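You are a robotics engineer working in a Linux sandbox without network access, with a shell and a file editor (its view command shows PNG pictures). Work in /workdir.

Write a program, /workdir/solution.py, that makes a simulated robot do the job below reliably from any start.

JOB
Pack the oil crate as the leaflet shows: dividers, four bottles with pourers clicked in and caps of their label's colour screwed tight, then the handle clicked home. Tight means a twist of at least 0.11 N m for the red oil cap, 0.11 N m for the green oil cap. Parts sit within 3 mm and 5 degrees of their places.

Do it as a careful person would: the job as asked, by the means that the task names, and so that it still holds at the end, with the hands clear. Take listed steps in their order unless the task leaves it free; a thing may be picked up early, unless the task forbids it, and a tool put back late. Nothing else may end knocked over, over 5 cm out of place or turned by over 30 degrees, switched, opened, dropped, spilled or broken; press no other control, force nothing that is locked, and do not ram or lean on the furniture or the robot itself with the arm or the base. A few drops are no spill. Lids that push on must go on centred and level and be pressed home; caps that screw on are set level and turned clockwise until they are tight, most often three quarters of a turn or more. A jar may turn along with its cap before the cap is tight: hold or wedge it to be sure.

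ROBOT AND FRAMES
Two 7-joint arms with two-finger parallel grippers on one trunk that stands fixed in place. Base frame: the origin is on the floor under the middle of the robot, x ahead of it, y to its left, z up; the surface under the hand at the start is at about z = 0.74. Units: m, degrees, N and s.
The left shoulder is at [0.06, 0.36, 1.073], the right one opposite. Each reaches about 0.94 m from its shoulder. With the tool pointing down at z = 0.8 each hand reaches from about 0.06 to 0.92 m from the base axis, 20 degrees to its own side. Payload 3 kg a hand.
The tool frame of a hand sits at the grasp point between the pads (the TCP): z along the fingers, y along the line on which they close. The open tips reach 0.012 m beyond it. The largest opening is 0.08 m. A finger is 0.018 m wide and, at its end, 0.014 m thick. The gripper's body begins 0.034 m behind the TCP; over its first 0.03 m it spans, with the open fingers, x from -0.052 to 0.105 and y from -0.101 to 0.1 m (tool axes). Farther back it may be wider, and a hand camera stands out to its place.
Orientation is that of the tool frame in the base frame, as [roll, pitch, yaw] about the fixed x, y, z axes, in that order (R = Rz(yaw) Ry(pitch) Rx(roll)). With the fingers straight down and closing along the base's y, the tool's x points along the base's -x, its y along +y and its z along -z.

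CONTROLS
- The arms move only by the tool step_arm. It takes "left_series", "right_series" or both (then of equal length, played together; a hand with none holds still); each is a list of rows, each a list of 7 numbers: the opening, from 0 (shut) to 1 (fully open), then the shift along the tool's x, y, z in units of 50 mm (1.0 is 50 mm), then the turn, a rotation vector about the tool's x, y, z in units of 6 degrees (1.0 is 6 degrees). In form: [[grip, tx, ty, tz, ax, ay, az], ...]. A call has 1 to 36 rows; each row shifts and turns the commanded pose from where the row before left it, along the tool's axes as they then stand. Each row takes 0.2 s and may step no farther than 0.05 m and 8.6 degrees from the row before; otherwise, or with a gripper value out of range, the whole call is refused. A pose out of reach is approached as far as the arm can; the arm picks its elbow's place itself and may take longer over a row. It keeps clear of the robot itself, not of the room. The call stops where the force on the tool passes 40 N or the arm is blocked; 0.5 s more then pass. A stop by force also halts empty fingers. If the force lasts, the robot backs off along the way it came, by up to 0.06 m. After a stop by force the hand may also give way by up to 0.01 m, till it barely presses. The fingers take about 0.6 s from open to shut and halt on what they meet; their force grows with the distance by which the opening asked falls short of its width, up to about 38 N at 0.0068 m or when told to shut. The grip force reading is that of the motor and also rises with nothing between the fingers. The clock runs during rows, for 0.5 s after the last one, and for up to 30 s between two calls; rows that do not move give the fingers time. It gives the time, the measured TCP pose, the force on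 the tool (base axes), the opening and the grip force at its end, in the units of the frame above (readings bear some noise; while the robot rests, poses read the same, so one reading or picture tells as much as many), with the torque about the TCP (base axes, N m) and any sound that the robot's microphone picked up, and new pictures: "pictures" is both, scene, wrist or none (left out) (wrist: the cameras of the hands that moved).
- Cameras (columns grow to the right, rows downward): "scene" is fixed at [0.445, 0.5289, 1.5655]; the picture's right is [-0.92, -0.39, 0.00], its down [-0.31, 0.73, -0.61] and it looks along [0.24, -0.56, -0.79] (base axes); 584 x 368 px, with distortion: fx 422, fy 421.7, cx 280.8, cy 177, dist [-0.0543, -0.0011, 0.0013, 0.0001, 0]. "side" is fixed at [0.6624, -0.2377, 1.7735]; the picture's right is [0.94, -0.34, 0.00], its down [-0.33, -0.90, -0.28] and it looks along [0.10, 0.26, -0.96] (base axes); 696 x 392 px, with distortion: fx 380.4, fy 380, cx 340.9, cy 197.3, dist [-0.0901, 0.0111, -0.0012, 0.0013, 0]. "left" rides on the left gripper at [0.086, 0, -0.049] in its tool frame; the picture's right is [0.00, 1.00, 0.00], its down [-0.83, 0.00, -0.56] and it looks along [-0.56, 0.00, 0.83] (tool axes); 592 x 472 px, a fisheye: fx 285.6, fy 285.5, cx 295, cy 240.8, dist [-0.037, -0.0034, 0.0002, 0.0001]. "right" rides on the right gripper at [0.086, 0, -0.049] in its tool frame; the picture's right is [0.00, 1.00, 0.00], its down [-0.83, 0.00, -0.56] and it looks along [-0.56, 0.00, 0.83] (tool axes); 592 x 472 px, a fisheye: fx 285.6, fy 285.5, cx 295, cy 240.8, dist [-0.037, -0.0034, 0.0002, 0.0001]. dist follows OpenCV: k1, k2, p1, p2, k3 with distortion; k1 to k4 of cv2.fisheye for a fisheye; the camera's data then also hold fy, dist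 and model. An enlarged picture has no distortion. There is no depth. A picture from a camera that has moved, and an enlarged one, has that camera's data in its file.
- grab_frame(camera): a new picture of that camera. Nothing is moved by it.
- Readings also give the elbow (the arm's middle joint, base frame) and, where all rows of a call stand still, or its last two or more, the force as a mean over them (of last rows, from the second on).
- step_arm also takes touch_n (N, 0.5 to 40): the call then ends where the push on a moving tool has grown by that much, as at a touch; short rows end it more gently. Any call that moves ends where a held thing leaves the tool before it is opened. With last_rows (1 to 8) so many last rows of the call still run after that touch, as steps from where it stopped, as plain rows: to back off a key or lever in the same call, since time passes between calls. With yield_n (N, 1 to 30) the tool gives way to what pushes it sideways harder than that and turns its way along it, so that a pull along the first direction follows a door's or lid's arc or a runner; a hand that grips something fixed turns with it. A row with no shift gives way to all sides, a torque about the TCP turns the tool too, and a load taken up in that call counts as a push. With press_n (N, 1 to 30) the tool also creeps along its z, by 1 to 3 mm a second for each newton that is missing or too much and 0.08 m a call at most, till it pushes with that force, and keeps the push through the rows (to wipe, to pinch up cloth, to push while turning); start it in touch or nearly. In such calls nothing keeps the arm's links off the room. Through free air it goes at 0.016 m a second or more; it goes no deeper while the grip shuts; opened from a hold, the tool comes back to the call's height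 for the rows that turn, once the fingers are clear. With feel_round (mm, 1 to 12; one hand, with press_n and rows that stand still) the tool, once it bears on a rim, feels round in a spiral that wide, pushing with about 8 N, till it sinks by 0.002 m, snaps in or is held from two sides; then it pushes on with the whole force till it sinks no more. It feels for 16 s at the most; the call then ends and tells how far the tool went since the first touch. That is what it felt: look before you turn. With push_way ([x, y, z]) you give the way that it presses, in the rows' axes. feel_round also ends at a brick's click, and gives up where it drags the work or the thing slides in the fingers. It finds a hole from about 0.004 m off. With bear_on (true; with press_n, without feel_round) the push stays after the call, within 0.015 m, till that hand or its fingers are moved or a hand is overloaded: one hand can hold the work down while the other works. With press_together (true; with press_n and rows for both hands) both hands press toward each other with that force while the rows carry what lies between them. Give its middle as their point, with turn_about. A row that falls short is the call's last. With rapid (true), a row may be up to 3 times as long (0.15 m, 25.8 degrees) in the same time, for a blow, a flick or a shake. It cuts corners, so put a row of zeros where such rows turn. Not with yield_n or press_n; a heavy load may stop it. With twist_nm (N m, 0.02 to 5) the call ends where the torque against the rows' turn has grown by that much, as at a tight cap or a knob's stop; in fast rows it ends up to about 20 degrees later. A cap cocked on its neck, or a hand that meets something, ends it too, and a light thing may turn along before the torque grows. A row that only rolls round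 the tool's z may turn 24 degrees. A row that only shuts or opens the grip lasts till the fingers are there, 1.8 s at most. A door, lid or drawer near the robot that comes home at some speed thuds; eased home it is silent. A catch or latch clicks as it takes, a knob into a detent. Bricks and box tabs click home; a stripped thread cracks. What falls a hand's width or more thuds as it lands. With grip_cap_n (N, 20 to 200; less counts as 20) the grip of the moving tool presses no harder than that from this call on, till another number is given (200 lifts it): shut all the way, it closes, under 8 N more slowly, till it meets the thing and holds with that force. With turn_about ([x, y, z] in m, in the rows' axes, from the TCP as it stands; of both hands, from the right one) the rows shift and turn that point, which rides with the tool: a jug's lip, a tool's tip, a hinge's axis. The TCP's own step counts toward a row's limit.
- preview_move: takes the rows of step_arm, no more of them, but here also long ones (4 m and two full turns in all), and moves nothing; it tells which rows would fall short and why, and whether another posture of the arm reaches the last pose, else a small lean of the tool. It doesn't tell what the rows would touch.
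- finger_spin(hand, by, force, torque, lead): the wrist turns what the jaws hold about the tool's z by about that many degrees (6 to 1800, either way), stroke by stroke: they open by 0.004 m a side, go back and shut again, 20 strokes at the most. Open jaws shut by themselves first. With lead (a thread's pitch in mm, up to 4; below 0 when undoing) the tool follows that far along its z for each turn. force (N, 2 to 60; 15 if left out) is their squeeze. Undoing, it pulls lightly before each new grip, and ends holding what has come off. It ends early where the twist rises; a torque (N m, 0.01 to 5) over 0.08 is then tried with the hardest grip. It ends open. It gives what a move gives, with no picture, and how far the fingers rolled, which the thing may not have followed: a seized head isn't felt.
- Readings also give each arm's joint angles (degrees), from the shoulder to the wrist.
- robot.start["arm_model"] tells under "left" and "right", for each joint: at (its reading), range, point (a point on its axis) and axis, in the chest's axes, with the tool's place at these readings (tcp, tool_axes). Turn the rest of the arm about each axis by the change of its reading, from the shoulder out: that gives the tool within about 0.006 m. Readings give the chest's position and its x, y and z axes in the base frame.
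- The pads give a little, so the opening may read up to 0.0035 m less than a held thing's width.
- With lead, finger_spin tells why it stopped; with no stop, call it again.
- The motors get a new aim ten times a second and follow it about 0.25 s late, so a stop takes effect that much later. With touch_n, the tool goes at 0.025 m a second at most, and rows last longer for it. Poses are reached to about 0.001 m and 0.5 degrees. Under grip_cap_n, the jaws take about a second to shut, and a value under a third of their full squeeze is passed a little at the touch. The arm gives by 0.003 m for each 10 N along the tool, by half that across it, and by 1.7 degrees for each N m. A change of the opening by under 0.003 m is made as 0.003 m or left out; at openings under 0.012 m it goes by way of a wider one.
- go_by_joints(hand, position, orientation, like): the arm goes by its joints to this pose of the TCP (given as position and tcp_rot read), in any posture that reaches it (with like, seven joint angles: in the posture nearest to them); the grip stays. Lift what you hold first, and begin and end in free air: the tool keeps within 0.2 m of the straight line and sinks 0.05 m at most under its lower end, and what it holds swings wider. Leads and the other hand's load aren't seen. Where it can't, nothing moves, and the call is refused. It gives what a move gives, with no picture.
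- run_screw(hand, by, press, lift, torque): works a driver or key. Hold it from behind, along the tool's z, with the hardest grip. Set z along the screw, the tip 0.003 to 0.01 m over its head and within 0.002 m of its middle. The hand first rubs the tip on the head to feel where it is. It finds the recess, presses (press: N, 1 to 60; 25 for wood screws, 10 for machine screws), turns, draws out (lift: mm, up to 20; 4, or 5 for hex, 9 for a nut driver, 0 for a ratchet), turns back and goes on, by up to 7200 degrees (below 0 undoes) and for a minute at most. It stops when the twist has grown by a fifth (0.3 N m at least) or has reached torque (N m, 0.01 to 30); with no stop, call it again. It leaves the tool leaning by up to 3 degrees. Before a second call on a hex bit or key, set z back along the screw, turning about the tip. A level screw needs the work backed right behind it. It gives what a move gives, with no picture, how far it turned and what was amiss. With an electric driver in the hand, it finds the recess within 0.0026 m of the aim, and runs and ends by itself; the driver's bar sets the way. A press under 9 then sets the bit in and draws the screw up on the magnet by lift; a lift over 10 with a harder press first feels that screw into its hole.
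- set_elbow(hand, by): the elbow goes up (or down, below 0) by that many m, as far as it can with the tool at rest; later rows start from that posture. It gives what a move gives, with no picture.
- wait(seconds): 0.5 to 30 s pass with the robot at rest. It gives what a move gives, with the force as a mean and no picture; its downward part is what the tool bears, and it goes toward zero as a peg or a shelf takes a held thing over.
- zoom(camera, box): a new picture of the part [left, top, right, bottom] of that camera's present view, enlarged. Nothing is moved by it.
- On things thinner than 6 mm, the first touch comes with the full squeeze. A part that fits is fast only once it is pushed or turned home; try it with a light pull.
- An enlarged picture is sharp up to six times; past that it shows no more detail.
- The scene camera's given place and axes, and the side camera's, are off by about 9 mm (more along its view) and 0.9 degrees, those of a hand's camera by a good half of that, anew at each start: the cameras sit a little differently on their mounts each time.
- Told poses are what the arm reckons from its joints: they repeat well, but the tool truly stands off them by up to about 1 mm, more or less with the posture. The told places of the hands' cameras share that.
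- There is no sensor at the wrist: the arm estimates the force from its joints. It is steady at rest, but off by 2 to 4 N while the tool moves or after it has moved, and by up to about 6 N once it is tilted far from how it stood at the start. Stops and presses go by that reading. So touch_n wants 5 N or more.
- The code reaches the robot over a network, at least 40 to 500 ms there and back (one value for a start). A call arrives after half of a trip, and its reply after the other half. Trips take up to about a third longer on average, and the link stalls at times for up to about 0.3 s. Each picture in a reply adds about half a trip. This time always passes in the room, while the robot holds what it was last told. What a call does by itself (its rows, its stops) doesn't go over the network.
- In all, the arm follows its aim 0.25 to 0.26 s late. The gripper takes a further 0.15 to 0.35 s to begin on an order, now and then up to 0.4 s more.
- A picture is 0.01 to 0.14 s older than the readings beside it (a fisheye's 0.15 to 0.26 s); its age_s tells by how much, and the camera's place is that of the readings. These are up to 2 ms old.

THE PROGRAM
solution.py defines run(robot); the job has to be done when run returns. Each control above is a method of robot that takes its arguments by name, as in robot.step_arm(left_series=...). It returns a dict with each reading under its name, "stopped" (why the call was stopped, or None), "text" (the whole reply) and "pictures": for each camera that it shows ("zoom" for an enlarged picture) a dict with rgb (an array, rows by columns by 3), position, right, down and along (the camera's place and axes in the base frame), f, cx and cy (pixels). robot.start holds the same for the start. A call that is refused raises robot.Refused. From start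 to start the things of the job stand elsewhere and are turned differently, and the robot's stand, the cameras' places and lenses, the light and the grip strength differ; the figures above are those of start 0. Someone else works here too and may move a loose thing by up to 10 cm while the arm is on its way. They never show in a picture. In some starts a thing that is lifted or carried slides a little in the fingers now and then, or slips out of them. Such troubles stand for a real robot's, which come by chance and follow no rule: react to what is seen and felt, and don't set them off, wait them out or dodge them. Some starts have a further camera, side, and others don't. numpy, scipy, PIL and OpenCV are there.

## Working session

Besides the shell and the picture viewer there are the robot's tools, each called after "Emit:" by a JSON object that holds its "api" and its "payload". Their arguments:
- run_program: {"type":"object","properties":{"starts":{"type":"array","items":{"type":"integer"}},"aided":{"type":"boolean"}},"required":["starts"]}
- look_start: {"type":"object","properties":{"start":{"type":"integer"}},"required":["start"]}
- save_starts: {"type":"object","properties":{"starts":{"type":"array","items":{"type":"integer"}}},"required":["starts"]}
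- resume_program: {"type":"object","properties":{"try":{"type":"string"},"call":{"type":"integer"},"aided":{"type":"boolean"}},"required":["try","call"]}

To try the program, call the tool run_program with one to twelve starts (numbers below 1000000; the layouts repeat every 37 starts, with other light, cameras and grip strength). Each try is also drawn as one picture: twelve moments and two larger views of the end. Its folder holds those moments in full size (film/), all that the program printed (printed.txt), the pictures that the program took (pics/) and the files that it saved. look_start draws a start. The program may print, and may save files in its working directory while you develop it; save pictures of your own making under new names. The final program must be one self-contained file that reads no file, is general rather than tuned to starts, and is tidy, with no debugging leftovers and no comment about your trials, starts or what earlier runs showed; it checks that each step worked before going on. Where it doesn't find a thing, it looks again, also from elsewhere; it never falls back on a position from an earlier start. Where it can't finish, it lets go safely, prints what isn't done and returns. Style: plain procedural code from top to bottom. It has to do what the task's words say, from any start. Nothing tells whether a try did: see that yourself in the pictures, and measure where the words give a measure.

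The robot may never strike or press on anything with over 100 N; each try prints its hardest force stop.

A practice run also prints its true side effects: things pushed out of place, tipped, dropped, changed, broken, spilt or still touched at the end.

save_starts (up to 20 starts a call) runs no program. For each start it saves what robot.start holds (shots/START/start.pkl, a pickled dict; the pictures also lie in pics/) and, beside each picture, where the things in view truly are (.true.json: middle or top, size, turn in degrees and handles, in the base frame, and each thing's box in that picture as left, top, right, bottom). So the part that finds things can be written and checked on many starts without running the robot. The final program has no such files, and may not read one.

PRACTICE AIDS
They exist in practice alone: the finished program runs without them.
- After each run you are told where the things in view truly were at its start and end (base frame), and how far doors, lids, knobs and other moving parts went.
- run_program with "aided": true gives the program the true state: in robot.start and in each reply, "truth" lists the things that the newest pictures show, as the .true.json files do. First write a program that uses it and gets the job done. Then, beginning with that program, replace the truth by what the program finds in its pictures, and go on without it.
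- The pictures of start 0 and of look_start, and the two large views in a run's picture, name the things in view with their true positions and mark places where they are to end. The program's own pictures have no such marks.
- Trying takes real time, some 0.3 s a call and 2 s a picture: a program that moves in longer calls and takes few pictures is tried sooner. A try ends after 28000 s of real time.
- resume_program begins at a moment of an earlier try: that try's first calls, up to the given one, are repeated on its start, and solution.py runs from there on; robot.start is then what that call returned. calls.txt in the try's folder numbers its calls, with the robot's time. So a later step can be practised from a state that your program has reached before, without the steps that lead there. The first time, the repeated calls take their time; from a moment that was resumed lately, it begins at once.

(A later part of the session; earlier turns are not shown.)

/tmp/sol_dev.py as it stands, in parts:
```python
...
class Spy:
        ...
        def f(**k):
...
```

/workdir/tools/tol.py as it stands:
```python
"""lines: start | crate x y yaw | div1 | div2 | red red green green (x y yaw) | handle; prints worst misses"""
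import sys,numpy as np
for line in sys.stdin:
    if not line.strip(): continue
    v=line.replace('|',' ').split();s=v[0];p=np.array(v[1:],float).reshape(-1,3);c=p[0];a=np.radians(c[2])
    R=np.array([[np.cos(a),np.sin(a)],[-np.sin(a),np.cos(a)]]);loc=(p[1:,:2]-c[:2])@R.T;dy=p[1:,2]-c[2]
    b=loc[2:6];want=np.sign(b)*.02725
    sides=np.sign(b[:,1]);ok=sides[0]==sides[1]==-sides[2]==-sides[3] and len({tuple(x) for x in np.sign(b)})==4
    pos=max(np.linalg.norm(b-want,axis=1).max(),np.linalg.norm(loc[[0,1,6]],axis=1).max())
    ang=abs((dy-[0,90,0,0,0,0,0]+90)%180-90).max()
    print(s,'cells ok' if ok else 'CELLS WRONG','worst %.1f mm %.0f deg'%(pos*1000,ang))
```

Emit:
{"api": "run_program", "payload": {"starts": [278,279,280,281,282,283,284,285,286,287,288,289]}}

```text
start 278: the program ran to its end; ended at 958 s after 375 calls; force stops 0; side effects: none; picture: runs/087_start278/film.png
truly, at the start (base frame, m): oil gift crate middle [0.662, 0.016, 0.773], turned -96.0 degrees; slotted divider middle [0.695, 0.285, 0.773], turned -90.0 degrees; slotted divider middle [0.74, 0.285, 0.773], turned -90.0 degrees; sesame oil bottle middle [0.62, 0.335, 0.809], turned -90.0 degrees; sesame oil bottle middle [0.598, -0.287, 0.809], turned -92.0 degrees; perilla oil bottle middle [0.637, 0.267, 0.809], turned 165.0 degrees; perilla oil bottle middle [0.528, -0.154, 0.809], turned 34.0 degrees; oil pourer middle [0.574, 0.431, 0.751], turned -163.0 degrees; red oil cap middle [0.451, 0.175, 0.755], turned -39.0 degrees; oil pourer middle [0.529, -0.262, 0.756], turned -92.0 degrees; red oil cap middle [0.525, -0.015, 0.755], turned -82.0 degrees; oil pourer middle [0.456, 0.245, 0.751], turned -18.0 degrees; green oil cap middle [0.541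, 0.317, 0.76], turned 43.0 degrees; oil pourer middle [0.524, -0.216, 0.756], turned 108.0 degrees; green oil cap middle [0.531, -0.318, 0.76], turned 52.0 degrees; crate handle middle [0.71, -0.24, 0.825], turned -92.0 degrees
truly, at the end (base frame, m): oil gift crate middle [0.666, 0.013, 0.773], turned -95.0 degrees; slotted divider middle [0.666, 0.014, 0.776], turned -95.0 degrees; slotted divider middle [0.666, 0.014, 0.776], turned -5.0 degrees; sesame oil bottle middle [0.642, 0.042, 0.812], turned -94.0 degrees; sesame oil bottle middle [0.638, -0.01, 0.812], turned -95.0 degrees; perilla oil bottle middle [0.696, 0.037, 0.812], turned 85.0 degrees; perilla oil bottle middle [0.69, -0.015, 0.812], turned 86.0 degrees; oil pourer middle [0.638, -0.01, 0.879], turned -168.0 degrees; red oil cap middle [0.642, 0.042, 0.879], turned -87.0 degrees; oil pourer middle [0.696, 0.037, 0.879], turned -84.0 degrees; red oil cap middle [0.638, -0.01, 0.879], turned -117.0 degrees; oil pourer middle [0.642, 0.042, 0.879], turned -81.0 degrees; green oil cap middle [0.696, 0.037, 0.879], turned 54.0 degrees; oil pourer middle [0.69, -0.015, 0.879], turned 105.0 degrees; green oil cap middle [0.69, -0.015, 0.879], turned 109.0 degrees; crate handle middle [0.666, 0.013, 0.856], turned -95.0 degrees
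The crate is packed.

start 279: the program ran to its end; ended at 1000 s after 367 calls; force stops 0; side effects: none; picture: runs/087_start279/film.png
truly, at the start (base frame, m): oil gift crate middle [0.611, 0.033, 0.773], turned -73.0 degrees; slotted divider middle [0.745, 0.285, 0.773], turned -90.0 degrees; slotted divider middle [0.79, 0.285, 0.773], turned -90.0 degrees; sesame oil bottle middle [0.668, 0.378, 0.809], turned -88.0 degrees; sesame oil bottle middle [0.592, -0.256, 0.809], turned 147.0 degrees; perilla oil bottle middle [0.676, 0.26, 0.809], turned 145.0 degrees; perilla oil bottle middle [0.662, -0.129, 0.809], turned -98.0 degrees; oil pourer middle [0.6, 0.313, 0.756], turned -90.0 degrees; red oil cap middle [0.582, 0.179, 0.76], turned -50.0 degrees; oil pourer middle [0.677, -0.224, 0.756], turned -104.0 degrees; red oil cap middle [0.57, -0.14, 0.76], turned -90.0 degrees; oil pourer middle [0.544, 0.25, 0.756], turned -147.0 degrees; green oil cap middle [0.503, 0.326, 0.755], turned 65.0 degrees; oil pourer middle [0.578, -0.198, 0.756], turned 103.0 degrees; green oil cap middle [0.665, -0.332, 0.76], turned -120.0 degrees; crate handle middle [0.78, -0.225, 0.825], turned -90.0 degrees
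truly, at the end (base frame, m): oil gift crate middle [0.62, 0.033, 0.773], turned -72.0 degrees; slotted divider middle [0.62, 0.033, 0.776], turned -72.0 degrees; slotted divider middle [0.62, 0.033, 0.776], turned -162.0 degrees; sesame oil bottle middle [0.587, 0.05, 0.812], turned -72.0 degrees; sesame oil bottle middle [0.603, -0.001, 0.812], turned 108.0 degrees; perilla oil bottle middle [0.653, 0.016, 0.812], turned 109.0 degrees; perilla oil bottle middle [0.638, 0.066, 0.812], turned -72.0 degrees; oil pourer middle [0.638, 0.066, 0.879], turned -86.0 degrees; red oil cap middle [0.603, -0.001, 0.879], turned -77.0 degrees; oil pourer middle [0.653, 0.016, 0.879], turned -70.0 degrees; red oil cap middle [0.587, 0.05, 0.879], turned -86.0 degrees; oil pourer middle [0.587, 0.05, 0.879], turned -144.0 degrees; green oil cap middle [0.638, 0.066, 0.879], turned 38.0 degrees; green oil cap middle [0.653, 0.016, 0.879], turned -37.0 degrees; crate handle middle [0.62, 0.033, 0.856], turned -72.0 degrees; divider tray middle [0.675, 0.285, 0.748], turned -90.0 degrees
The crate is packed.

start 280: the program ran to its end; ended at 986 s after 373 calls; force stops 0; side effects: none; picture: runs/087_start280/film.png
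truly, at the start (base frame, m): oil gift crate middle [0.668, 0.047, 0.773], turned -12.0 degrees; slotted divider middle [0.795, 0.285, 0.773], turned -90.0 degrees; slotted divider middle [0.84, 0.285, 0.773], turned -90.0 degrees; sesame oil bottle middle [0.725, 0.376, 0.809], turned -142.0 degrees; sesame oil bottle middle [0.654, -0.257, 0.809], turned 175.0 degrees; perilla oil bottle middle [0.729, 0.267, 0.809], turned 149.0 degrees; perilla oil bottle middle [0.713, -0.129, 0.809], turned -5.0 degrees; oil pourer middle [0.591, 0.35, 0.756], turned -25.0 degrees; red oil cap middle [0.661, 0.247, 0.76], turned 93.0 degrees; oil pourer middle [0.652, -0.16, 0.756], turned 75.0 degrees; red oil cap middle [0.749, -0.206, 0.76], turned -47.0 degrees; oil pourer middle [0.553, 0.288, 0.751], turned -21.0 degrees; green oil cap middle [0.554, 0.414, 0.755], turned 50.0 degrees; oil pourer middle [0.612, -0.142, 0.756], turned 9.0 degrees; green oil cap middle [0.62, -0.31, 0.76], turned -90.0 degrees; crate handle middle [0.83, -0.225, 0.825], turned -90.0 degrees
truly, at the end (base frame, m): oil gift crate middle [0.673, 0.049, 0.773], turned -11.0 degrees; slotted divider middle [0.673, 0.048, 0.776], turned -11.0 degrees; slotted divider middle [0.673, 0.049, 0.776], turned -101.0 degrees; sesame oil bottle middle [0.641, 0.028, 0.812], turned 169.0 degrees; sesame oil bottle middle [0.694, 0.018, 0.812], turned 169.0 degrees; perilla oil bottle middle [0.704, 0.069, 0.812], turned 169.0 degrees; perilla oil bottle middle [0.651, 0.079, 0.812], turned -11.0 degrees; oil pourer middle [0.694, 0.018, 0.879], turned -19.0 degrees; red oil cap middle [0.641, 0.028, 0.879], turned 96.0 degrees; oil pourer middle [0.651, 0.079, 0.879], turned 49.0 degrees; red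 oil cap middle [0.694, 0.018, 0.879], turned -13.0 degrees; oil pourer middle [0.704, 0.069, 0.879], turned -61.0 degrees; green oil cap middle [0.704, 0.069, 0.879], turned 42.0 degrees; green oil cap middle [0.651, 0.079, 0.879], turned -37.0 degrees; crate handle middle [0.673, 0.049, 0.856], turned -11.0 degrees
The crate is packed.

start 281: the program ran to its end; ended at 1071 s after 415 calls; force stops 0; side effects: none; picture: runs/087_start281/film.png
truly, at the start (base frame, m): oil gift crate middle [0.726, -0.12, 0.773], turned -121.0 degrees; slotted divider middle [0.795, 0.135, 0.773], turned -90.0 degrees; slotted divider middle [0.84, 0.135, 0.773], turned -90.0 degrees; sesame oil bottle middle [0.708, 0.208, 0.809], turned 132.0 degrees; sesame oil bottle middle [0.691, -0.435, 0.809], turned -117.0 degrees; perilla oil bottle middle [0.728, 0.094, 0.809], turned -33.0 degrees; perilla oil bottle middle [0.712, -0.347, 0.809], turned 147.0 degrees; oil pourer middle [0.553, 0.206, 0.751], turned -157.0 degrees; red oil cap middle [0.6, 0.048, 0.76], turned -131.0 degrees; oil pourer middle [0.612, -0.383, 0.756], turned -89.0 degrees; red oil cap middle [0.62, -0.29, 0.76], turned -90.0 degrees; oil pourer middle [0.556, 0.13, 0.751], turned -136.0 degrees; green oil cap middle [0.639, 0.199, 0.76], turned -10.0 degrees; oil pourer middle [0.65, -0.347, 0.756], turned -90.0 degrees; green oil cap middle [0.554, -0.273, 0.755], turned 12.0 degrees; crate handle middle [0.83, -0.375, 0.825], turned -90.0 degrees
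truly, at the end (base frame, m): oil gift crate middle [0.632, -0.103, 0.773], turned -140.0 degrees; slotted divider middle [0.632, -0.103, 0.776], turned -140.0 degrees; slotted divider middle [0.632, -0.103, 0.776], turned -50.0 degrees; sesame oil bottle middle [0.595, -0.1, 0.812], turned 41.0 degrees; sesame oil bottle middle [0.635, -0.066, 0.812], turned -140.0 degrees; perilla oil bottle middle [0.67, -0.106, 0.812], turned -138.0 degrees; perilla oil bottle middle [0.628, -0.141, 0.812], turned -140.0 degrees; oil pourer middle [0.595, -0.1, 0.879], turned 106.0 degrees; red oil cap middle [0.595, -0.1, 0.879], turned -134.0 degrees; oil pourer middle [0.628, -0.141, 0.879], turned -50.0 degrees; red oil cap middle [0.635, -0.066, 0.879], turned -78.0 degrees; oil pourer middle [0.67, -0.106, 0.879], turned -95.0 degrees; green oil cap middle [0.67, -0.106, 0.879], turned -57.0 degrees; oil pourer middle [0.635, -0.066, 0.879], turned -93.0 degrees; green oil cap middle [0.628, -0.141, 0.879], turned 6.0 degrees; crate handle middle [0.632, -0.103, 0.856], turned -140.0 degrees
Trouble: the green cap isn't where it was.
The crate is packed.

start 282: the program ran to its end; ended at 1228 s after 452 calls; force stops 0; side effects: none; picture: runs/087_start282/film.png
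truly, at the start (base frame, m): oil gift crate middle [0.763, -0.025, 0.773], turned -143.0 degrees; slotted divider middle [0.845, 0.235, 0.773], turned -90.0 degrees; slotted divider middle [0.89, 0.235, 0.773], turned -90.0 degrees; sesame oil bottle middle [0.787, 0.324, 0.809], turned -121.0 degrees; sesame oil bottle middle [0.788, -0.314, 0.809], turned 168.0 degrees; perilla oil bottle middle [0.791, 0.211, 0.809], turned 105.0 degrees; perilla oil bottle middle [0.786, -0.189, 0.809], turned -122.0 degrees; oil pourer middle [0.609, 0.097, 0.751], turned -157.0 degrees; red oil cap middle [0.687, 0.157, 0.76], turned 108.0 degrees; oil pourer middle [0.702, -0.335, 0.756], turned -91.0 degrees; red oil cap middle [0.667, -0.172, 0.76], turned -28.0 degrees; oil pourer middle [0.606, 0.16, 0.751], turned 170.0 degrees; green oil cap middle [0.695, 0.339, 0.76], turned -89.0 degrees; oil pourer middle [0.719, -0.246, 0.756], turned 127.0 degrees; green oil cap middle [0.645, -0.322, 0.76], turned -134.0 degrees; crate handle middle [0.88, -0.275, 0.825], turned -90.0 degrees
truly, at the end (base frame, m): oil gift crate middle [0.685, -0.006, 0.773], turned -139.0 degrees; slotted divider middle [0.685, -0.006, 0.776], turned -139.0 degrees; slotted divider middle [0.685, -0.006, 0.776], turned -48.0 degrees; sesame oil bottle middle [0.687, 0.032, 0.812], turned -136.0 degrees; sesame oil bottle middle [0.647, -0.002, 0.812], turned -138.0 degrees; perilla oil bottle middle [0.682, -0.044, 0.812], turned 41.0 degrees; perilla oil bottle middle [0.723, -0.009, 0.812], turned -139.0 degrees; red oil cap middle [0.647, -0.002, 0.879], turned 118.0 degrees; oil pourer middle [0.682, -0.044, 0.879], turned -79.0 degrees; red oil cap middle [0.687, 0.032, 0.879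], turned -4.0 degrees; oil pourer middle [0.687, 0.032, 0.879], turned 138.0 degrees; green oil cap middle [0.723, -0.009, 0.879], turned -91.0 degrees; oil pourer middle [0.723, -0.009, 0.879], turned 143.0 degrees; green oil cap middle [0.682, -0.044, 0.879], turned -136.0 degrees; crate handle middle [0.685, -0.006, 0.856], turned -138.0 degrees
The crate is packed.

start 283: the program ran to its end; ended at 925 s after 365 calls; force stops 0; side effects: none; picture: runs/087_start283/film.png
truly, at the start (base frame, m): oil gift crate middle [0.657, -0.026, 0.773], turned 123.0 degrees; slotted divider middle [0.795, 0.235, 0.773], turned -90.0 degrees; slotted divider middle [0.84, 0.235, 0.773], turned -90.0 degrees; sesame oil bottle middle [0.719, 0.322, 0.809], turned 83.0 degrees; sesame oil bottle middle [0.72, -0.325, 0.809], turned -90.0 degrees; perilla oil bottle middle [0.72, 0.185, 0.809], turned -90.0 degrees; perilla oil bottle middle [0.754, -0.187, 0.809], turned -165.0 degrees; oil pourer middle [0.665, 0.348, 0.756], turned 152.0 degrees; red oil cap middle [0.625, 0.129, 0.76], turned 95.0 degrees; oil pourer middle [0.67, -0.329, 0.756], turned 82.0 degrees; red oil cap middle [0.62, -0.19, 0.76], turned -90.0 degrees; oil pourer middle [0.552, 0.146, 0.751], turned 37.0 degrees; green oil cap middle [0.553, 0.283, 0.755], turned -133.0 degrees; oil pourer middle [0.667, -0.23, 0.756], turned -53.0 degrees; green oil cap middle [0.719, -0.372, 0.76], turned -29.0 degrees; crate handle middle [0.83, -0.275, 0.825], turned -90.0 degrees
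truly, at the end (base frame, m): oil gift crate middle [0.67, -0.028, 0.773], turned 129.0 degrees; slotted divider middle [0.67, -0.028, 0.776], turned -51.0 degrees; slotted divider middle [0.671, -0.028, 0.776], turned -141.0 degrees; sesame oil bottle middle [0.667, -0.065, 0.812], turned 129.0 degrees; sesame oil bottle middle [0.633, -0.023, 0.812], turned -51.0 degrees; perilla oil bottle middle [0.674, 0.01, 0.812], turned -48.0 degrees; perilla oil bottle middle [0.708, -0.031, 0.812], turned -52.0 degrees; oil pourer middle [0.708, -0.031, 0.879], turned 146.0 degrees; red oil cap middle [0.633, -0.023, 0.879], turned 88.0 degrees; oil pourer middle [0.674, 0.01, 0.879], turned 89.0 degrees; red oil cap middle [0.667, -0.065, 0.879], turned -110.0 degrees; oil pourer middle [0.633, -0.023, 0.879], turned 79.0 degrees; green oil cap middle [0.708, -0.031, 0.879], turned -122.0 degrees; oil pourer middle [0.667, -0.065, 0.879], turned -61.0 degrees; green oil cap middle [0.674, 0.01, 0.879], turned -3.0 degrees; crate handle middle [0.67, -0.028, 0.856], turned -51.0 degrees
The crate is packed.

start 284: the program ran to its end; ended at 1054 s after 441 calls; force stops 0; side effects: none; picture: runs/087_start284/film.png
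truly, at the start (base frame, m): oil gift crate middle [0.732, -0.048, 0.773], turned -155.0 degrees; slotted divider middle [0.745, 0.185, 0.773], turned -90.0 degrees; slotted divider middle [0.79, 0.185, 0.773], turned -90.0 degrees; sesame oil bottle middle [0.681, 0.257, 0.809], turned 145.0 degrees; sesame oil bottle middle [0.673, -0.375, 0.809], turned 83.0 degrees; perilla oil bottle middle [0.687, 0.166, 0.809], turned 41.0 degrees; perilla oil bottle middle [0.674, -0.262, 0.809], turned 121.0 degrees; oil pourer middle [0.523, 0.017, 0.75], turned -125.0 degrees; red oil cap middle [0.556, 0.159, 0.76], turned -125.0 degrees; oil pourer middle [0.574, -0.337, 0.756], turned -141.0 degrees; red oil cap middle [0.594, -0.26, 0.76], turned 103.0 degrees; oil pourer middle [0.503, 0.112, 0.751], turned 40.0 degrees; green oil cap middle [0.637, 0.332, 0.755], turned -126.0 degrees; oil pourer middle [0.572, -0.103, 0.751], turned 57.0 degrees; green oil cap middle [0.525, -0.356, 0.76], turned 153.0 degrees; crate handle middle [0.764, -0.367, 0.825], turned -98.0 degrees
truly, at the end (base frame, m): oil gift crate middle [0.677, -0.035, 0.773], turned -156.0 degrees; slotted divider middle [0.677, -0.035, 0.776], turned -156.0 degrees; slotted divider middle [0.676, -0.035, 0.776], turned -66.0 degrees; sesame oil bottle middle [0.691, 0.0, 0.812], turned -156.0 degrees; sesame oil bottle middle [0.642, -0.022, 0.812], turned 24.0 degrees; perilla oil bottle middle [0.663, -0.069, 0.812], turned 24.0 degrees; perilla oil bottle middle [0.711, -0.049, 0.812], turned -154.0 degrees; oil pourer middle [0.663, -0.069, 0.879], turned 142.0 degrees; red oil cap middle [0.691, 0.0, 0.879], turned -56.0 degrees; oil pourer middle [0.711, -0.049, 0.879], turned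 -136.0 degrees; red oil cap middle [0.642, -0.022, 0.879], turned 98.0 degrees; oil pourer middle [0.691, 0.0, 0.879], turned 96.0 degrees; green oil cap middle [0.711, -0.049, 0.879], turned -158.0 degrees; oil pourer middle [0.642, -0.022, 0.879], turned 81.0 degrees; green oil cap middle [0.663, -0.069, 0.879], turned 134.0 degrees; crate handle middle [0.677, -0.035, 0.856], turned -155.0 degrees
Trouble: the crate isn't where it was.
The crate is packed.

start 285: the program ran to its end; ended at 938 s after 379 calls; force stops 0; side effects: none; picture: runs/087_start285/film.png
truly, at the start (base frame, m): oil gift crate middle [0.699, -0.125, 0.773], turned -44.0 degrees; slotted divider middle [0.803, 0.136, 0.773], turned -90.0 degrees; slotted divider middle [0.848, 0.136, 0.773], turned -90.0 degrees; sesame oil bottle middle [0.728, 0.186, 0.809], turned -90.0 degrees; sesame oil bottle middle [0.712, -0.439, 0.809], turned -92.0 degrees; perilla oil bottle middle [0.73, 0.071, 0.809], turned 10.0 degrees; perilla oil bottle middle [0.737, -0.31, 0.809], turned -154.0 degrees; oil pourer middle [0.619, 0.151, 0.756], turned -75.0 degrees; red oil cap middle [0.6, 0.054, 0.76], turned 159.0 degrees; oil pourer middle [0.695, -0.381, 0.756], turned 159.0 degrees; red oil cap middle [0.617, -0.301, 0.76], turned -92.0 degrees; oil pourer middle [0.551, 0.14, 0.751], turned -72.0 degrees; green oil cap middle [0.625, 0.238, 0.76], turned 146.0 degrees; oil pourer middle [0.644, -0.359, 0.756], turned -92.0 degrees; green oil cap middle [0.594, -0.453, 0.76], turned -113.0 degrees; crate handle middle [0.823, -0.393, 0.825], turned -92.0 degrees
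truly, at the end (base frame, m): oil gift crate middle [0.642, -0.095, 0.773], turned -40.0 degrees; slotted divider middle [0.642, -0.095, 0.776], turned -40.0 degrees; slotted divider middle [0.641, -0.095, 0.776], turned -130.0 degrees; sesame oil bottle middle [0.604, -0.097, 0.812], turned -41.0 degrees; sesame oil bottle middle [0.645, -0.132, 0.812], turned -41.0 degrees; perilla oil bottle middle [0.679, -0.092, 0.812], turned -40.0 degrees; perilla oil bottle middle [0.639, -0.057, 0.812], turned -40.0 degrees; oil pourer middle [0.679, -0.092, 0.879], turned -69.0 degrees; red oil cap middle [0.604, -0.097, 0.879], turned -146.0 degrees; oil pourer middle [0.645, -0.132, 0.879], turned 164.0 degrees; red oil cap middle [0.645, -0.132, 0.879], turned -73.0 degrees; oil pourer middle [0.604, -0.097, 0.879], turned -37.0 degrees; green oil cap middle [0.639, -0.057, 0.879], turned 136.0 degrees; oil pourer middle [0.639, -0.057, 0.879], turned -87.0 degrees; green oil cap middle [0.679, -0.092, 0.879], turned -107.0 degrees; crate handle middle [0.642, -0.095, 0.856], turned -41.0 degrees
The crate is packed.

start 286: the program ran to its end; ended at 1106 s after 422 calls; force stops 0; side effects: none; picture: runs/087_start286/film.png
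truly, at the start (base frame, m): oil gift crate middle [0.666, -0.093, 0.773], turned -179.0 degrees; slotted divider middle [0.695, 0.185, 0.773], turned -90.0 degrees; slotted divider middle [0.74, 0.185, 0.773], turned -90.0 degrees; sesame oil bottle middle [0.644, 0.264, 0.809], turned -151.0 degrees; sesame oil bottle middle [0.632, -0.385, 0.809], turned 72.0 degrees; perilla oil bottle middle [0.641, 0.095, 0.809], turned -132.0 degrees; perilla oil bottle middle [0.617, -0.259, 0.809], turned -124.0 degrees; oil pourer middle [0.637, 0.348, 0.75], turned -1.0 degrees; red oil cap middle [0.498, 0.149, 0.76], turned -138.0 degrees; oil pourer middle [0.51, -0.353, 0.756], turned -3.0 degrees; red oil cap middle [0.514, -0.1, 0.755], turned -106.0 degrees; oil pourer middle [0.547, 0.095, 0.756], turned -116.0 degrees; green oil cap middle [0.576, 0.244, 0.76], turned 175.0 degrees; oil pourer middle [0.553, -0.286, 0.756], turned 115.0 degrees; green oil cap middle [0.49, -0.443, 0.76], turned 115.0 degrees; crate handle middle [0.725, -0.358, 0.825], turned -95.0 degrees
truly, at the end (base frame, m): oil gift crate middle [0.676, -0.039, 0.773], turned 178.0 degrees; slotted divider middle [0.676, -0.038, 0.776], turned -2.0 degrees; slotted divider middle [0.676, -0.039, 0.776], turned -92.0 degrees; sesame oil bottle middle [0.65, -0.011, 0.812], turned 178.0 degrees; sesame oil bottle middle [0.703, -0.013, 0.812], turned 178.0 degrees; perilla oil bottle middle [0.649, -0.063, 0.812], turned 178.0 degrees; perilla oil bottle middle [0.702, -0.066, 0.812], turned 178.0 degrees; red oil cap middle [0.65, -0.011, 0.879], turned -96.0 degrees; oil pourer middle [0.649, -0.063, 0.879], turned 39.0 degrees; red oil cap middle [0.703, -0.013, 0.879], turned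 -123.0 degrees; oil pourer middle [0.65, -0.011, 0.879], turned -118.0 degrees; green oil cap middle [0.649, -0.063, 0.879], turned 176.0 degrees; oil pourer middle [0.702, -0.066, 0.879], turned 108.0 degrees; green oil cap middle [0.702, -0.066, 0.879], turned 174.0 degrees; crate handle middle [0.676, -0.039, 0.856], turned 179.0 degrees; handle tray middle [0.621, -0.348, 0.752], turned -95.0 degrees
Trouble: the crate isn't where it was.
The crate is packed.

start 287: the program ran to its end; ended at 1237 s after 509 calls; force stops 0; side effects: none; picture: runs/087_start287/film.png
truly, at the start (base frame, m): oil gift crate middle [0.783, -0.089, 0.773], turned 87.0 degrees; slotted divider middle [0.845, 0.185, 0.773], turned -90.0 degrees; slotted divider middle [0.89, 0.185, 0.773], turned -90.0 degrees; sesame oil bottle middle [0.766, 0.218, 0.809], turned -9.0 degrees; sesame oil bottle middle [0.8, -0.379, 0.809], turned -171.0 degrees; perilla oil bottle middle [0.766, 0.09, 0.809], turned -85.0 degrees; perilla oil bottle middle [0.744, -0.261, 0.809], turned -12.0 degrees; oil pourer middle [0.639, 0.25, 0.756], turned -68.0 degrees; red oil cap middle [0.693, 0.076, 0.76], turned 97.0 degrees; oil pourer middle [0.685, -0.269, 0.756], turned -170.0 degrees; red oil cap middle [0.672, -0.113, 0.755], turned -169.0 degrees; oil pourer middle [0.701, 0.143, 0.756], turned -6.0 degrees; green oil cap middle [0.698, 0.263, 0.76], turned -69.0 degrees; oil pourer middle [0.668, -0.175, 0.751], turned 154.0 degrees; green oil cap middle [0.701, -0.436, 0.76], turned -3.0 degrees; crate handle middle [0.882, -0.355, 0.825], turned -92.0 degrees
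truly, at the end (base frame, m): oil gift crate middle [0.654, -0.032, 0.773], turned 72.0 degrees; slotted divider middle [0.654, -0.032, 0.776], turned -108.0 degrees; slotted divider middle [0.654, -0.032, 0.776], turned -18.0 degrees; sesame oil bottle middle [0.637, 0.002, 0.812], turned -108.0 degrees; sesame oil bottle middle [0.62, -0.049, 0.812], turned -107.0 degrees; perilla oil bottle middle [0.67, -0.066, 0.812], turned -108.0 degrees; perilla oil bottle middle [0.687, -0.015, 0.812], turned 72.0 degrees; oil pourer middle [0.62, -0.049, 0.879], turned -52.0 degrees; red oil cap middle [0.62, -0.049, 0.879], turned 146.0 degrees; oil pourer middle [0.67, -0.066, 0.879], turned -177.0 degrees; red oil cap middle [0.637, 0.002, 0.879], turned -96.0 degrees; oil pourer middle [0.687, -0.015, 0.879], turned -45.0 degrees; green oil cap middle [0.687, -0.015, 0.879], turned -50.0 degrees; oil pourer middle [0.637, 0.002, 0.879], turned 152.0 degrees; green oil cap middle [0.67, -0.066, 0.879], turned -55.0 degrees; crate handle middle [0.654, -0.032, 0.856], turned -108.0 degrees
Trouble: the divider won't go in.
Trouble: the green bottle slipped out of the left hand.
The crate is packed.

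start 288: the program ran to its end; ended at 1097 s after 457 calls; force stops 0; side effects: none; picture: runs/087_start288/film.png
truly, at the start (base frame, m): oil gift crate middle [0.793, -0.095, 0.773], turned -92.0 degrees; slotted divider middle [0.845, 0.135, 0.773], turned -90.0 degrees; slotted divider middle [0.89, 0.135, 0.773], turned -90.0 degrees; sesame oil bottle middle [0.754, 0.172, 0.809], turned -12.0 degrees; sesame oil bottle middle [0.794, -0.42, 0.809], turned -79.0 degrees; perilla oil bottle middle [0.757, 0.057, 0.809], turned 39.0 degrees; perilla oil bottle middle [0.799, -0.306, 0.809], turned -179.0 degrees; oil pourer middle [0.791, 0.282, 0.751], turned 132.0 degrees; red oil cap middle [0.603, 0.075, 0.755], turned 65.0 degrees; oil pourer middle [0.695, -0.416, 0.756], turned -78.0 degrees; red oil cap middle [0.66, -0.183, 0.755], turned 41.0 degrees; oil pourer middle [0.637, 0.139, 0.756], turned 99.0 degrees; green oil cap middle [0.604, 0.272, 0.755], turned -124.0 degrees; oil pourer middle [0.668, -0.32, 0.756], turned -171.0 degrees; green oil cap middle [0.64, -0.375, 0.76], turned 166.0 degrees; crate handle middle [0.87, -0.358, 0.825], turned -91.0 degrees
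truly, at the end (base frame, m): oil gift crate middle [0.649, -0.075, 0.773], turned -92.0 degrees; slotted divider middle [0.649, -0.075, 0.776], turned -92.0 degrees; slotted divider middle [0.649, -0.075, 0.776], turned -2.0 degrees; sesame oil bottle middle [0.62, -0.101, 0.812], turned -92.0 degrees; sesame oil bottle middle [0.622, -0.047, 0.812], turned -92.0 degrees; perilla oil bottle middle [0.677, -0.05, 0.812], turned 88.0 degrees; perilla oil bottle middle [0.675, -0.103, 0.812], turned -91.0 degrees; oil pourer middle [0.675, -0.103, 0.879], turned 132.0 degrees; red oil cap middle [0.62, -0.101, 0.879], turned 63.0 degrees; oil pourer middle [0.622, -0.047, 0.879], turned -79.0 degrees; red oil cap middle [0.622, -0.047, 0.879], turned 8.0 degrees; green oil cap middle [0.677, -0.05, 0.879], turned -123.0 degrees; oil pourer middle [0.62, -0.101, 0.879], turned -171.0 degrees; green oil cap middle [0.675, -0.103, 0.879], turned -150.0 degrees; crate handle middle [0.649, -0.075, 0.856], turned -92.0 degrees
The crate is packed.

start 289: the program ran to its end; ended at 1109 s after 420 calls; force stops 0; side effects: none; picture: runs/087_start289/film.png
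truly, at the start (base frame, m): oil gift crate middle [0.749, -0.041, 0.773], turned 123.0 degrees; slotted divider middle [0.849, 0.213, 0.773], turned -91.0 degrees; slotted divider middle [0.894, 0.212, 0.773], turned -91.0 degrees; sesame oil bottle middle [0.757, 0.309, 0.809], turned 20.0 degrees; sesame oil bottle middle [0.77, -0.325, 0.809], turned -90.0 degrees; perilla oil bottle middle [0.742, 0.221, 0.809], turned 10.0 degrees; perilla oil bottle middle [0.783, -0.241, 0.809], turned 27.0 degrees; oil pourer middle [0.606, 0.092, 0.751], turned 119.0 degrees; red oil cap middle [0.699, 0.148, 0.76], turned 18.0 degrees; oil pourer middle [0.677, -0.301, 0.756], turned -155.0 degrees; red oil cap middle [0.67, -0.19, 0.76], turned -90.0 degrees; oil pourer middle [0.673, 0.215, 0.756], turned -126.0 degrees; green oil cap middle [0.665, 0.283, 0.76], turned -48.0 degrees; oil pourer middle [0.666, -0.249, 0.756], turned 42.0 degrees; green oil cap middle [0.598, -0.384, 0.755], turned 177.0 degrees; crate handle middle [0.88, -0.275, 0.825], turned -90.0 degrees
truly, at the end (base frame, m): oil gift crate middle [0.676, -0.042, 0.773], turned 123.0 degrees; slotted divider middle [0.677, -0.042, 0.776], turned -57.0 degrees; slotted divider middle [0.676, -0.042, 0.776], turned -147.0 degrees; sesame oil bottle middle [0.668, -0.079, 0.812], turned -57.0 degrees; sesame oil bottle middle [0.64, -0.034, 0.812], turned -56.0 degrees; perilla oil bottle middle [0.685, -0.006, 0.812], turned -57.0 degrees; perilla oil bottle middle [0.713, -0.05, 0.812], turned 124.0 degrees; oil pourer middle [0.713, -0.05, 0.879], turned 167.0 degrees; red oil cap middle [0.668, -0.079, 0.879], turned 4.0 degrees; oil pourer middle [0.668, -0.079, 0.879], turned -155.0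 degrees; red oil cap middle [0.64, -0.034, 0.879], turned -87.0 degrees; oil pourer middle [0.685, -0.006, 0.879], turned -138.0 degrees; green oil cap middle [0.713, -0.05, 0.879], turned -46.0 degrees; oil pourer middle [0.64, -0.034, 0.879], turned 46.0 degrees; green oil cap middle [0.685, -0.006, 0.879], turned -121.0 degrees; crate handle middle [0.676, -0.042, 0.856], turned -57.0 degrees
The crate is packed.
```

```bash
cd /workdir && python tools/tol.py <<'E'
278 | 0.666 0.013 -95 | 0.666 0.014 -95 | 0.666 0.014 -5 | 0.642 0.042 -94 0.638 -0.01 -95 0.696 0.037 85 0.69 -0.015 86 | 0.666 0.013 -95
279 | 0.62 0.033 -72 | 0.62 0.033 -72 | 0.62 0.033 -162 | 0.587 0.05 -72 0.603 -0.001 108 0.653 0.016 109 0.638 0.066 -72 | 0.62 0.033 -72
280 | 0.673 0.049 -11 | 0.673 0.048 -11 | 0.673 0.049 -101 | 0.641 0.028 169 0.694 0.018 169 0.704 0.069 169 0.651 0.079 -11 | 0.673 0.049 -11
281 | 0.632 -0.103 -140 | 0.632 -0.103 -140 | 0.632 -0.103 -50 | 0.595 -0.1 41 0.635 -0.066 -140 0.67 -0.106 -138 0.628 -0.141 -140 | 0.632 -0.103 -140
282 | 0.685 -0.006 -139 | 0.685 -0.006 -139 | 0.685 -0.006 -48 | 0.687 0.032 -136 0.647 -0.002 -138 0.682 -0.044 41 0.723 -0.009 -139 | 0.685 -0.006 -138
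283 | 0.67 -0.028 129 | 0.67 -0.028 -51 | 0.671 -0.028 -141 | 0.667 -0.065 129 0.633 -0.023 -51 0.674 0.01 -48 0.708 -0.031 -52 | 0.67 -0.028 -51
284 | 0.677 -0.035 -156 | 0.677 -0.035 -156 | 0.676 -0.035 -66 | 0.691 0.0 -156 0.642 -0.022 24 0.663 -0.069 24 0.711 -0.049 -154 | 0.677 -0.035 -155
285 | 0.642 -0.095 -40 | 0.642 -0.095 -40 | 0.641 -0.095 -130 | 0.604 -0.097 -41 0.645 -0.132 -41 0.679 -0.092 -40 0.639 -0.057 -40 | 0.642 -0.095 -41
286 | 0.676 -0.039 178 | 0.676 -0.038 -2 | 0.676 -0.039 -92 | 0.65 -0.011 178 0.703 -0.013 178 0.649 -0.063 178 0.702 -0.066 178 | 0.676 -0.039 179
287 | 0.654 -0.032 72 | 0.654 -0.032 -108 | 0.654 -0.032 -18 | 0.637 0.002 -108 0.62 -0.049 -107 0.67 -0.066 -108 0.687 -0.015 72 | 0.654 -0.032 -108
288 | 0.649 -0.075 -92 | 0.649 -0.075 -92 | 0.649 -0.075 -2 | 0.62 -0.101 -92 0.622 -0.047 -92 0.677 -0.05 88 0.675 -0.103 -91 | 0.649 -0.075 -92
289 | 0.676 -0.042 123 | 0.677 -0.042 -57 | 0.676 -0.042 -147 | 0.668 -0.079 -57 0.64 -0.034 -56 0.685 -0.006 -57 0.713 -0.05 124 | 0.676 -0.042 -57
E
python - <<'E'
import cv2,numpy as np,os
rows=[]
for s in (279,280,282,286,288):
    d=f'runs/087_start{s}/pics/';names=sorted(f for f in os.listdir(d) if f.endswith('.png'))
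    zs=[n for n in names if 'zoom' in n];print(s,len(zs),[z[:3] for z in zs])
E
md5sum solution.py dev/solution_v15.py runs/087_start289/solution.py
```

```text
278 cells ok worst 2.3 mm 1 deg
279 cells ok worst 1.4 mm 1 deg
280 cells ok worst 2.0 mm 0 deg
281 cells ok worst 1.4 mm 2 deg
282 cells ok worst 1.4 mm 3 deg
283 cells ok worst 1.7 mm 3 deg
284 cells ok worst 2.0 mm 2 deg
285 cells ok worst 1.4 mm 1 deg
286 cells ok worst 2.6 mm 1 deg
287 cells ok worst 1.5 mm 1 deg
288 cells ok worst 1.3 mm 1 deg
289 cells ok worst 2.0 mm 1 deg
279 35 ['023', '081', '091', '102', '112', '122', '132', '143', '153', '155', '163', '177', '179', '187', '199', '202', '210', '222', '224', '232', '244', '246', '254', '283', '285', '293', '322', '324', '332', '356', '360', '368', '391', '400', '411']
280 38 ['022', '083', '093', '103', '113', '124', '134', '143', '153', '155', '163', '175', '179', '187', '199', '201', '209', '221', '223', '234', '245', '248', '256', '261', '267', '272', '296', '298', '306', '329', '332', '341', '362', '364', '372', '393', '405', '417']
282 39 ['023', '033', '044', '056', '066', '157', '168', '180', '190', '201', '211', '223', '236', '238', '246', '259', '261', '269', '283', '286', '296', '309', '311', '318', '330', '332', '340', '364', '366', '376', '397', '401', '411', '440', '443', '451', '480', '489', '501']
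286 36 ['021', '038', '131', '142', '153', '163', '176', '185', '194', '205', '207', '216', '228', '231', '238', '251', '253', '262', '274', '277', '285', '297', '300', '308', '335', '337', '346', '382', '384', '392', '413', '416', '425', '447', '455', '467']
288 43 ['022', '031', '039', '049', '056', '066', '073', '166', '178', '188', '199', '212', '223', '231', '242', '244', '253', '265', '267', '274', '289', '293', '301', '314', '316', '323', '335', '337', '345', '369', '371', '378', '402', '406', '414', '442', '445', '452', '458', '460', '482', '493', '505']
b53c092671ac61f0ea1369953af4b9e2  solution.py
b53c092671ac61f0ea1369953af4b9e2  dev/solution_v15.py
b53c092671ac61f0ea1369953af4b9e2  runs/087_start289/solution.py
```

View /workdir/runs/087_start287/film.png

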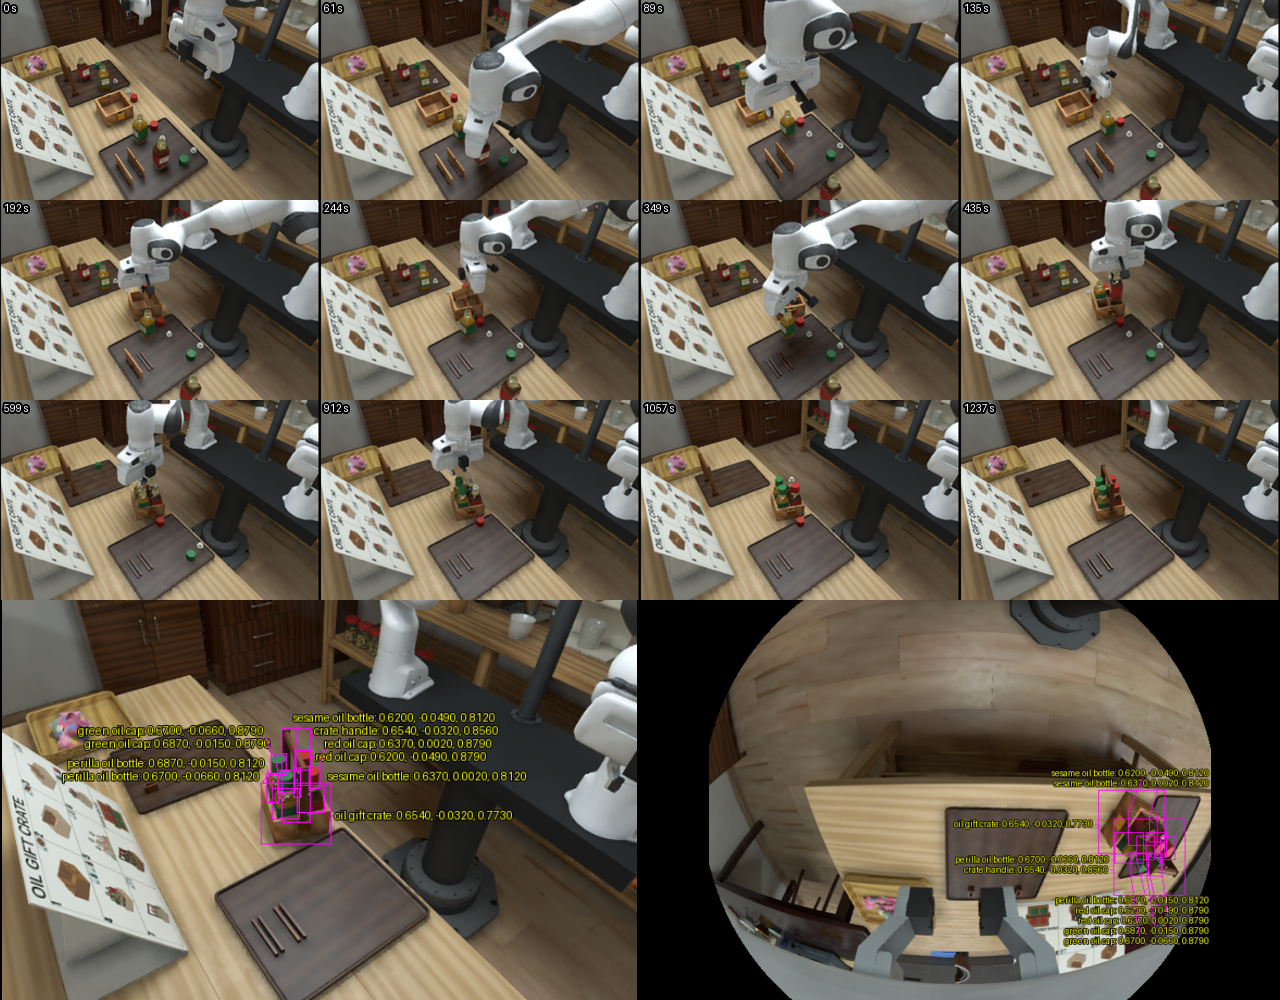

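```bash
cd /workdir && python - <<'E'
import cv2,numpy as np
ims=[]
for s,n in ((279,'244'),(280,'245'),(282,'330'),(286,'297'),(288,'335')):
    im=cv2.resize(cv2.imread(f'runs/087_start{s}/pics/{n}_zoom.png'),(400,400));cv2.putText(im,f'{s} {n}',(4,20),0,0.7,(0,255,255),2);ims.append(im)
ims.append(ims[0]*0)
cv2.imwrite('/tmp/four.png',np.vstack([np.hstack(ims[:3]),np.hstack(ims[3:])]))
E
```

```text
(no output)
```

View /tmp/four.png

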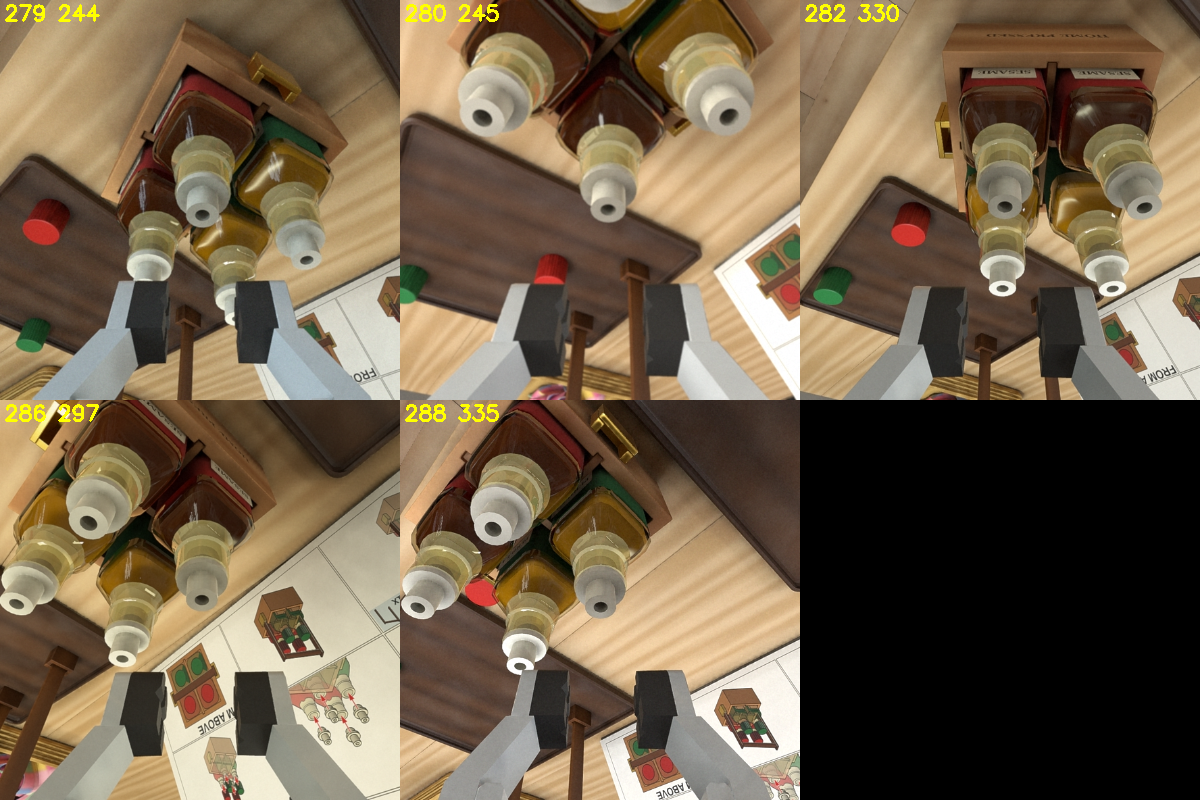

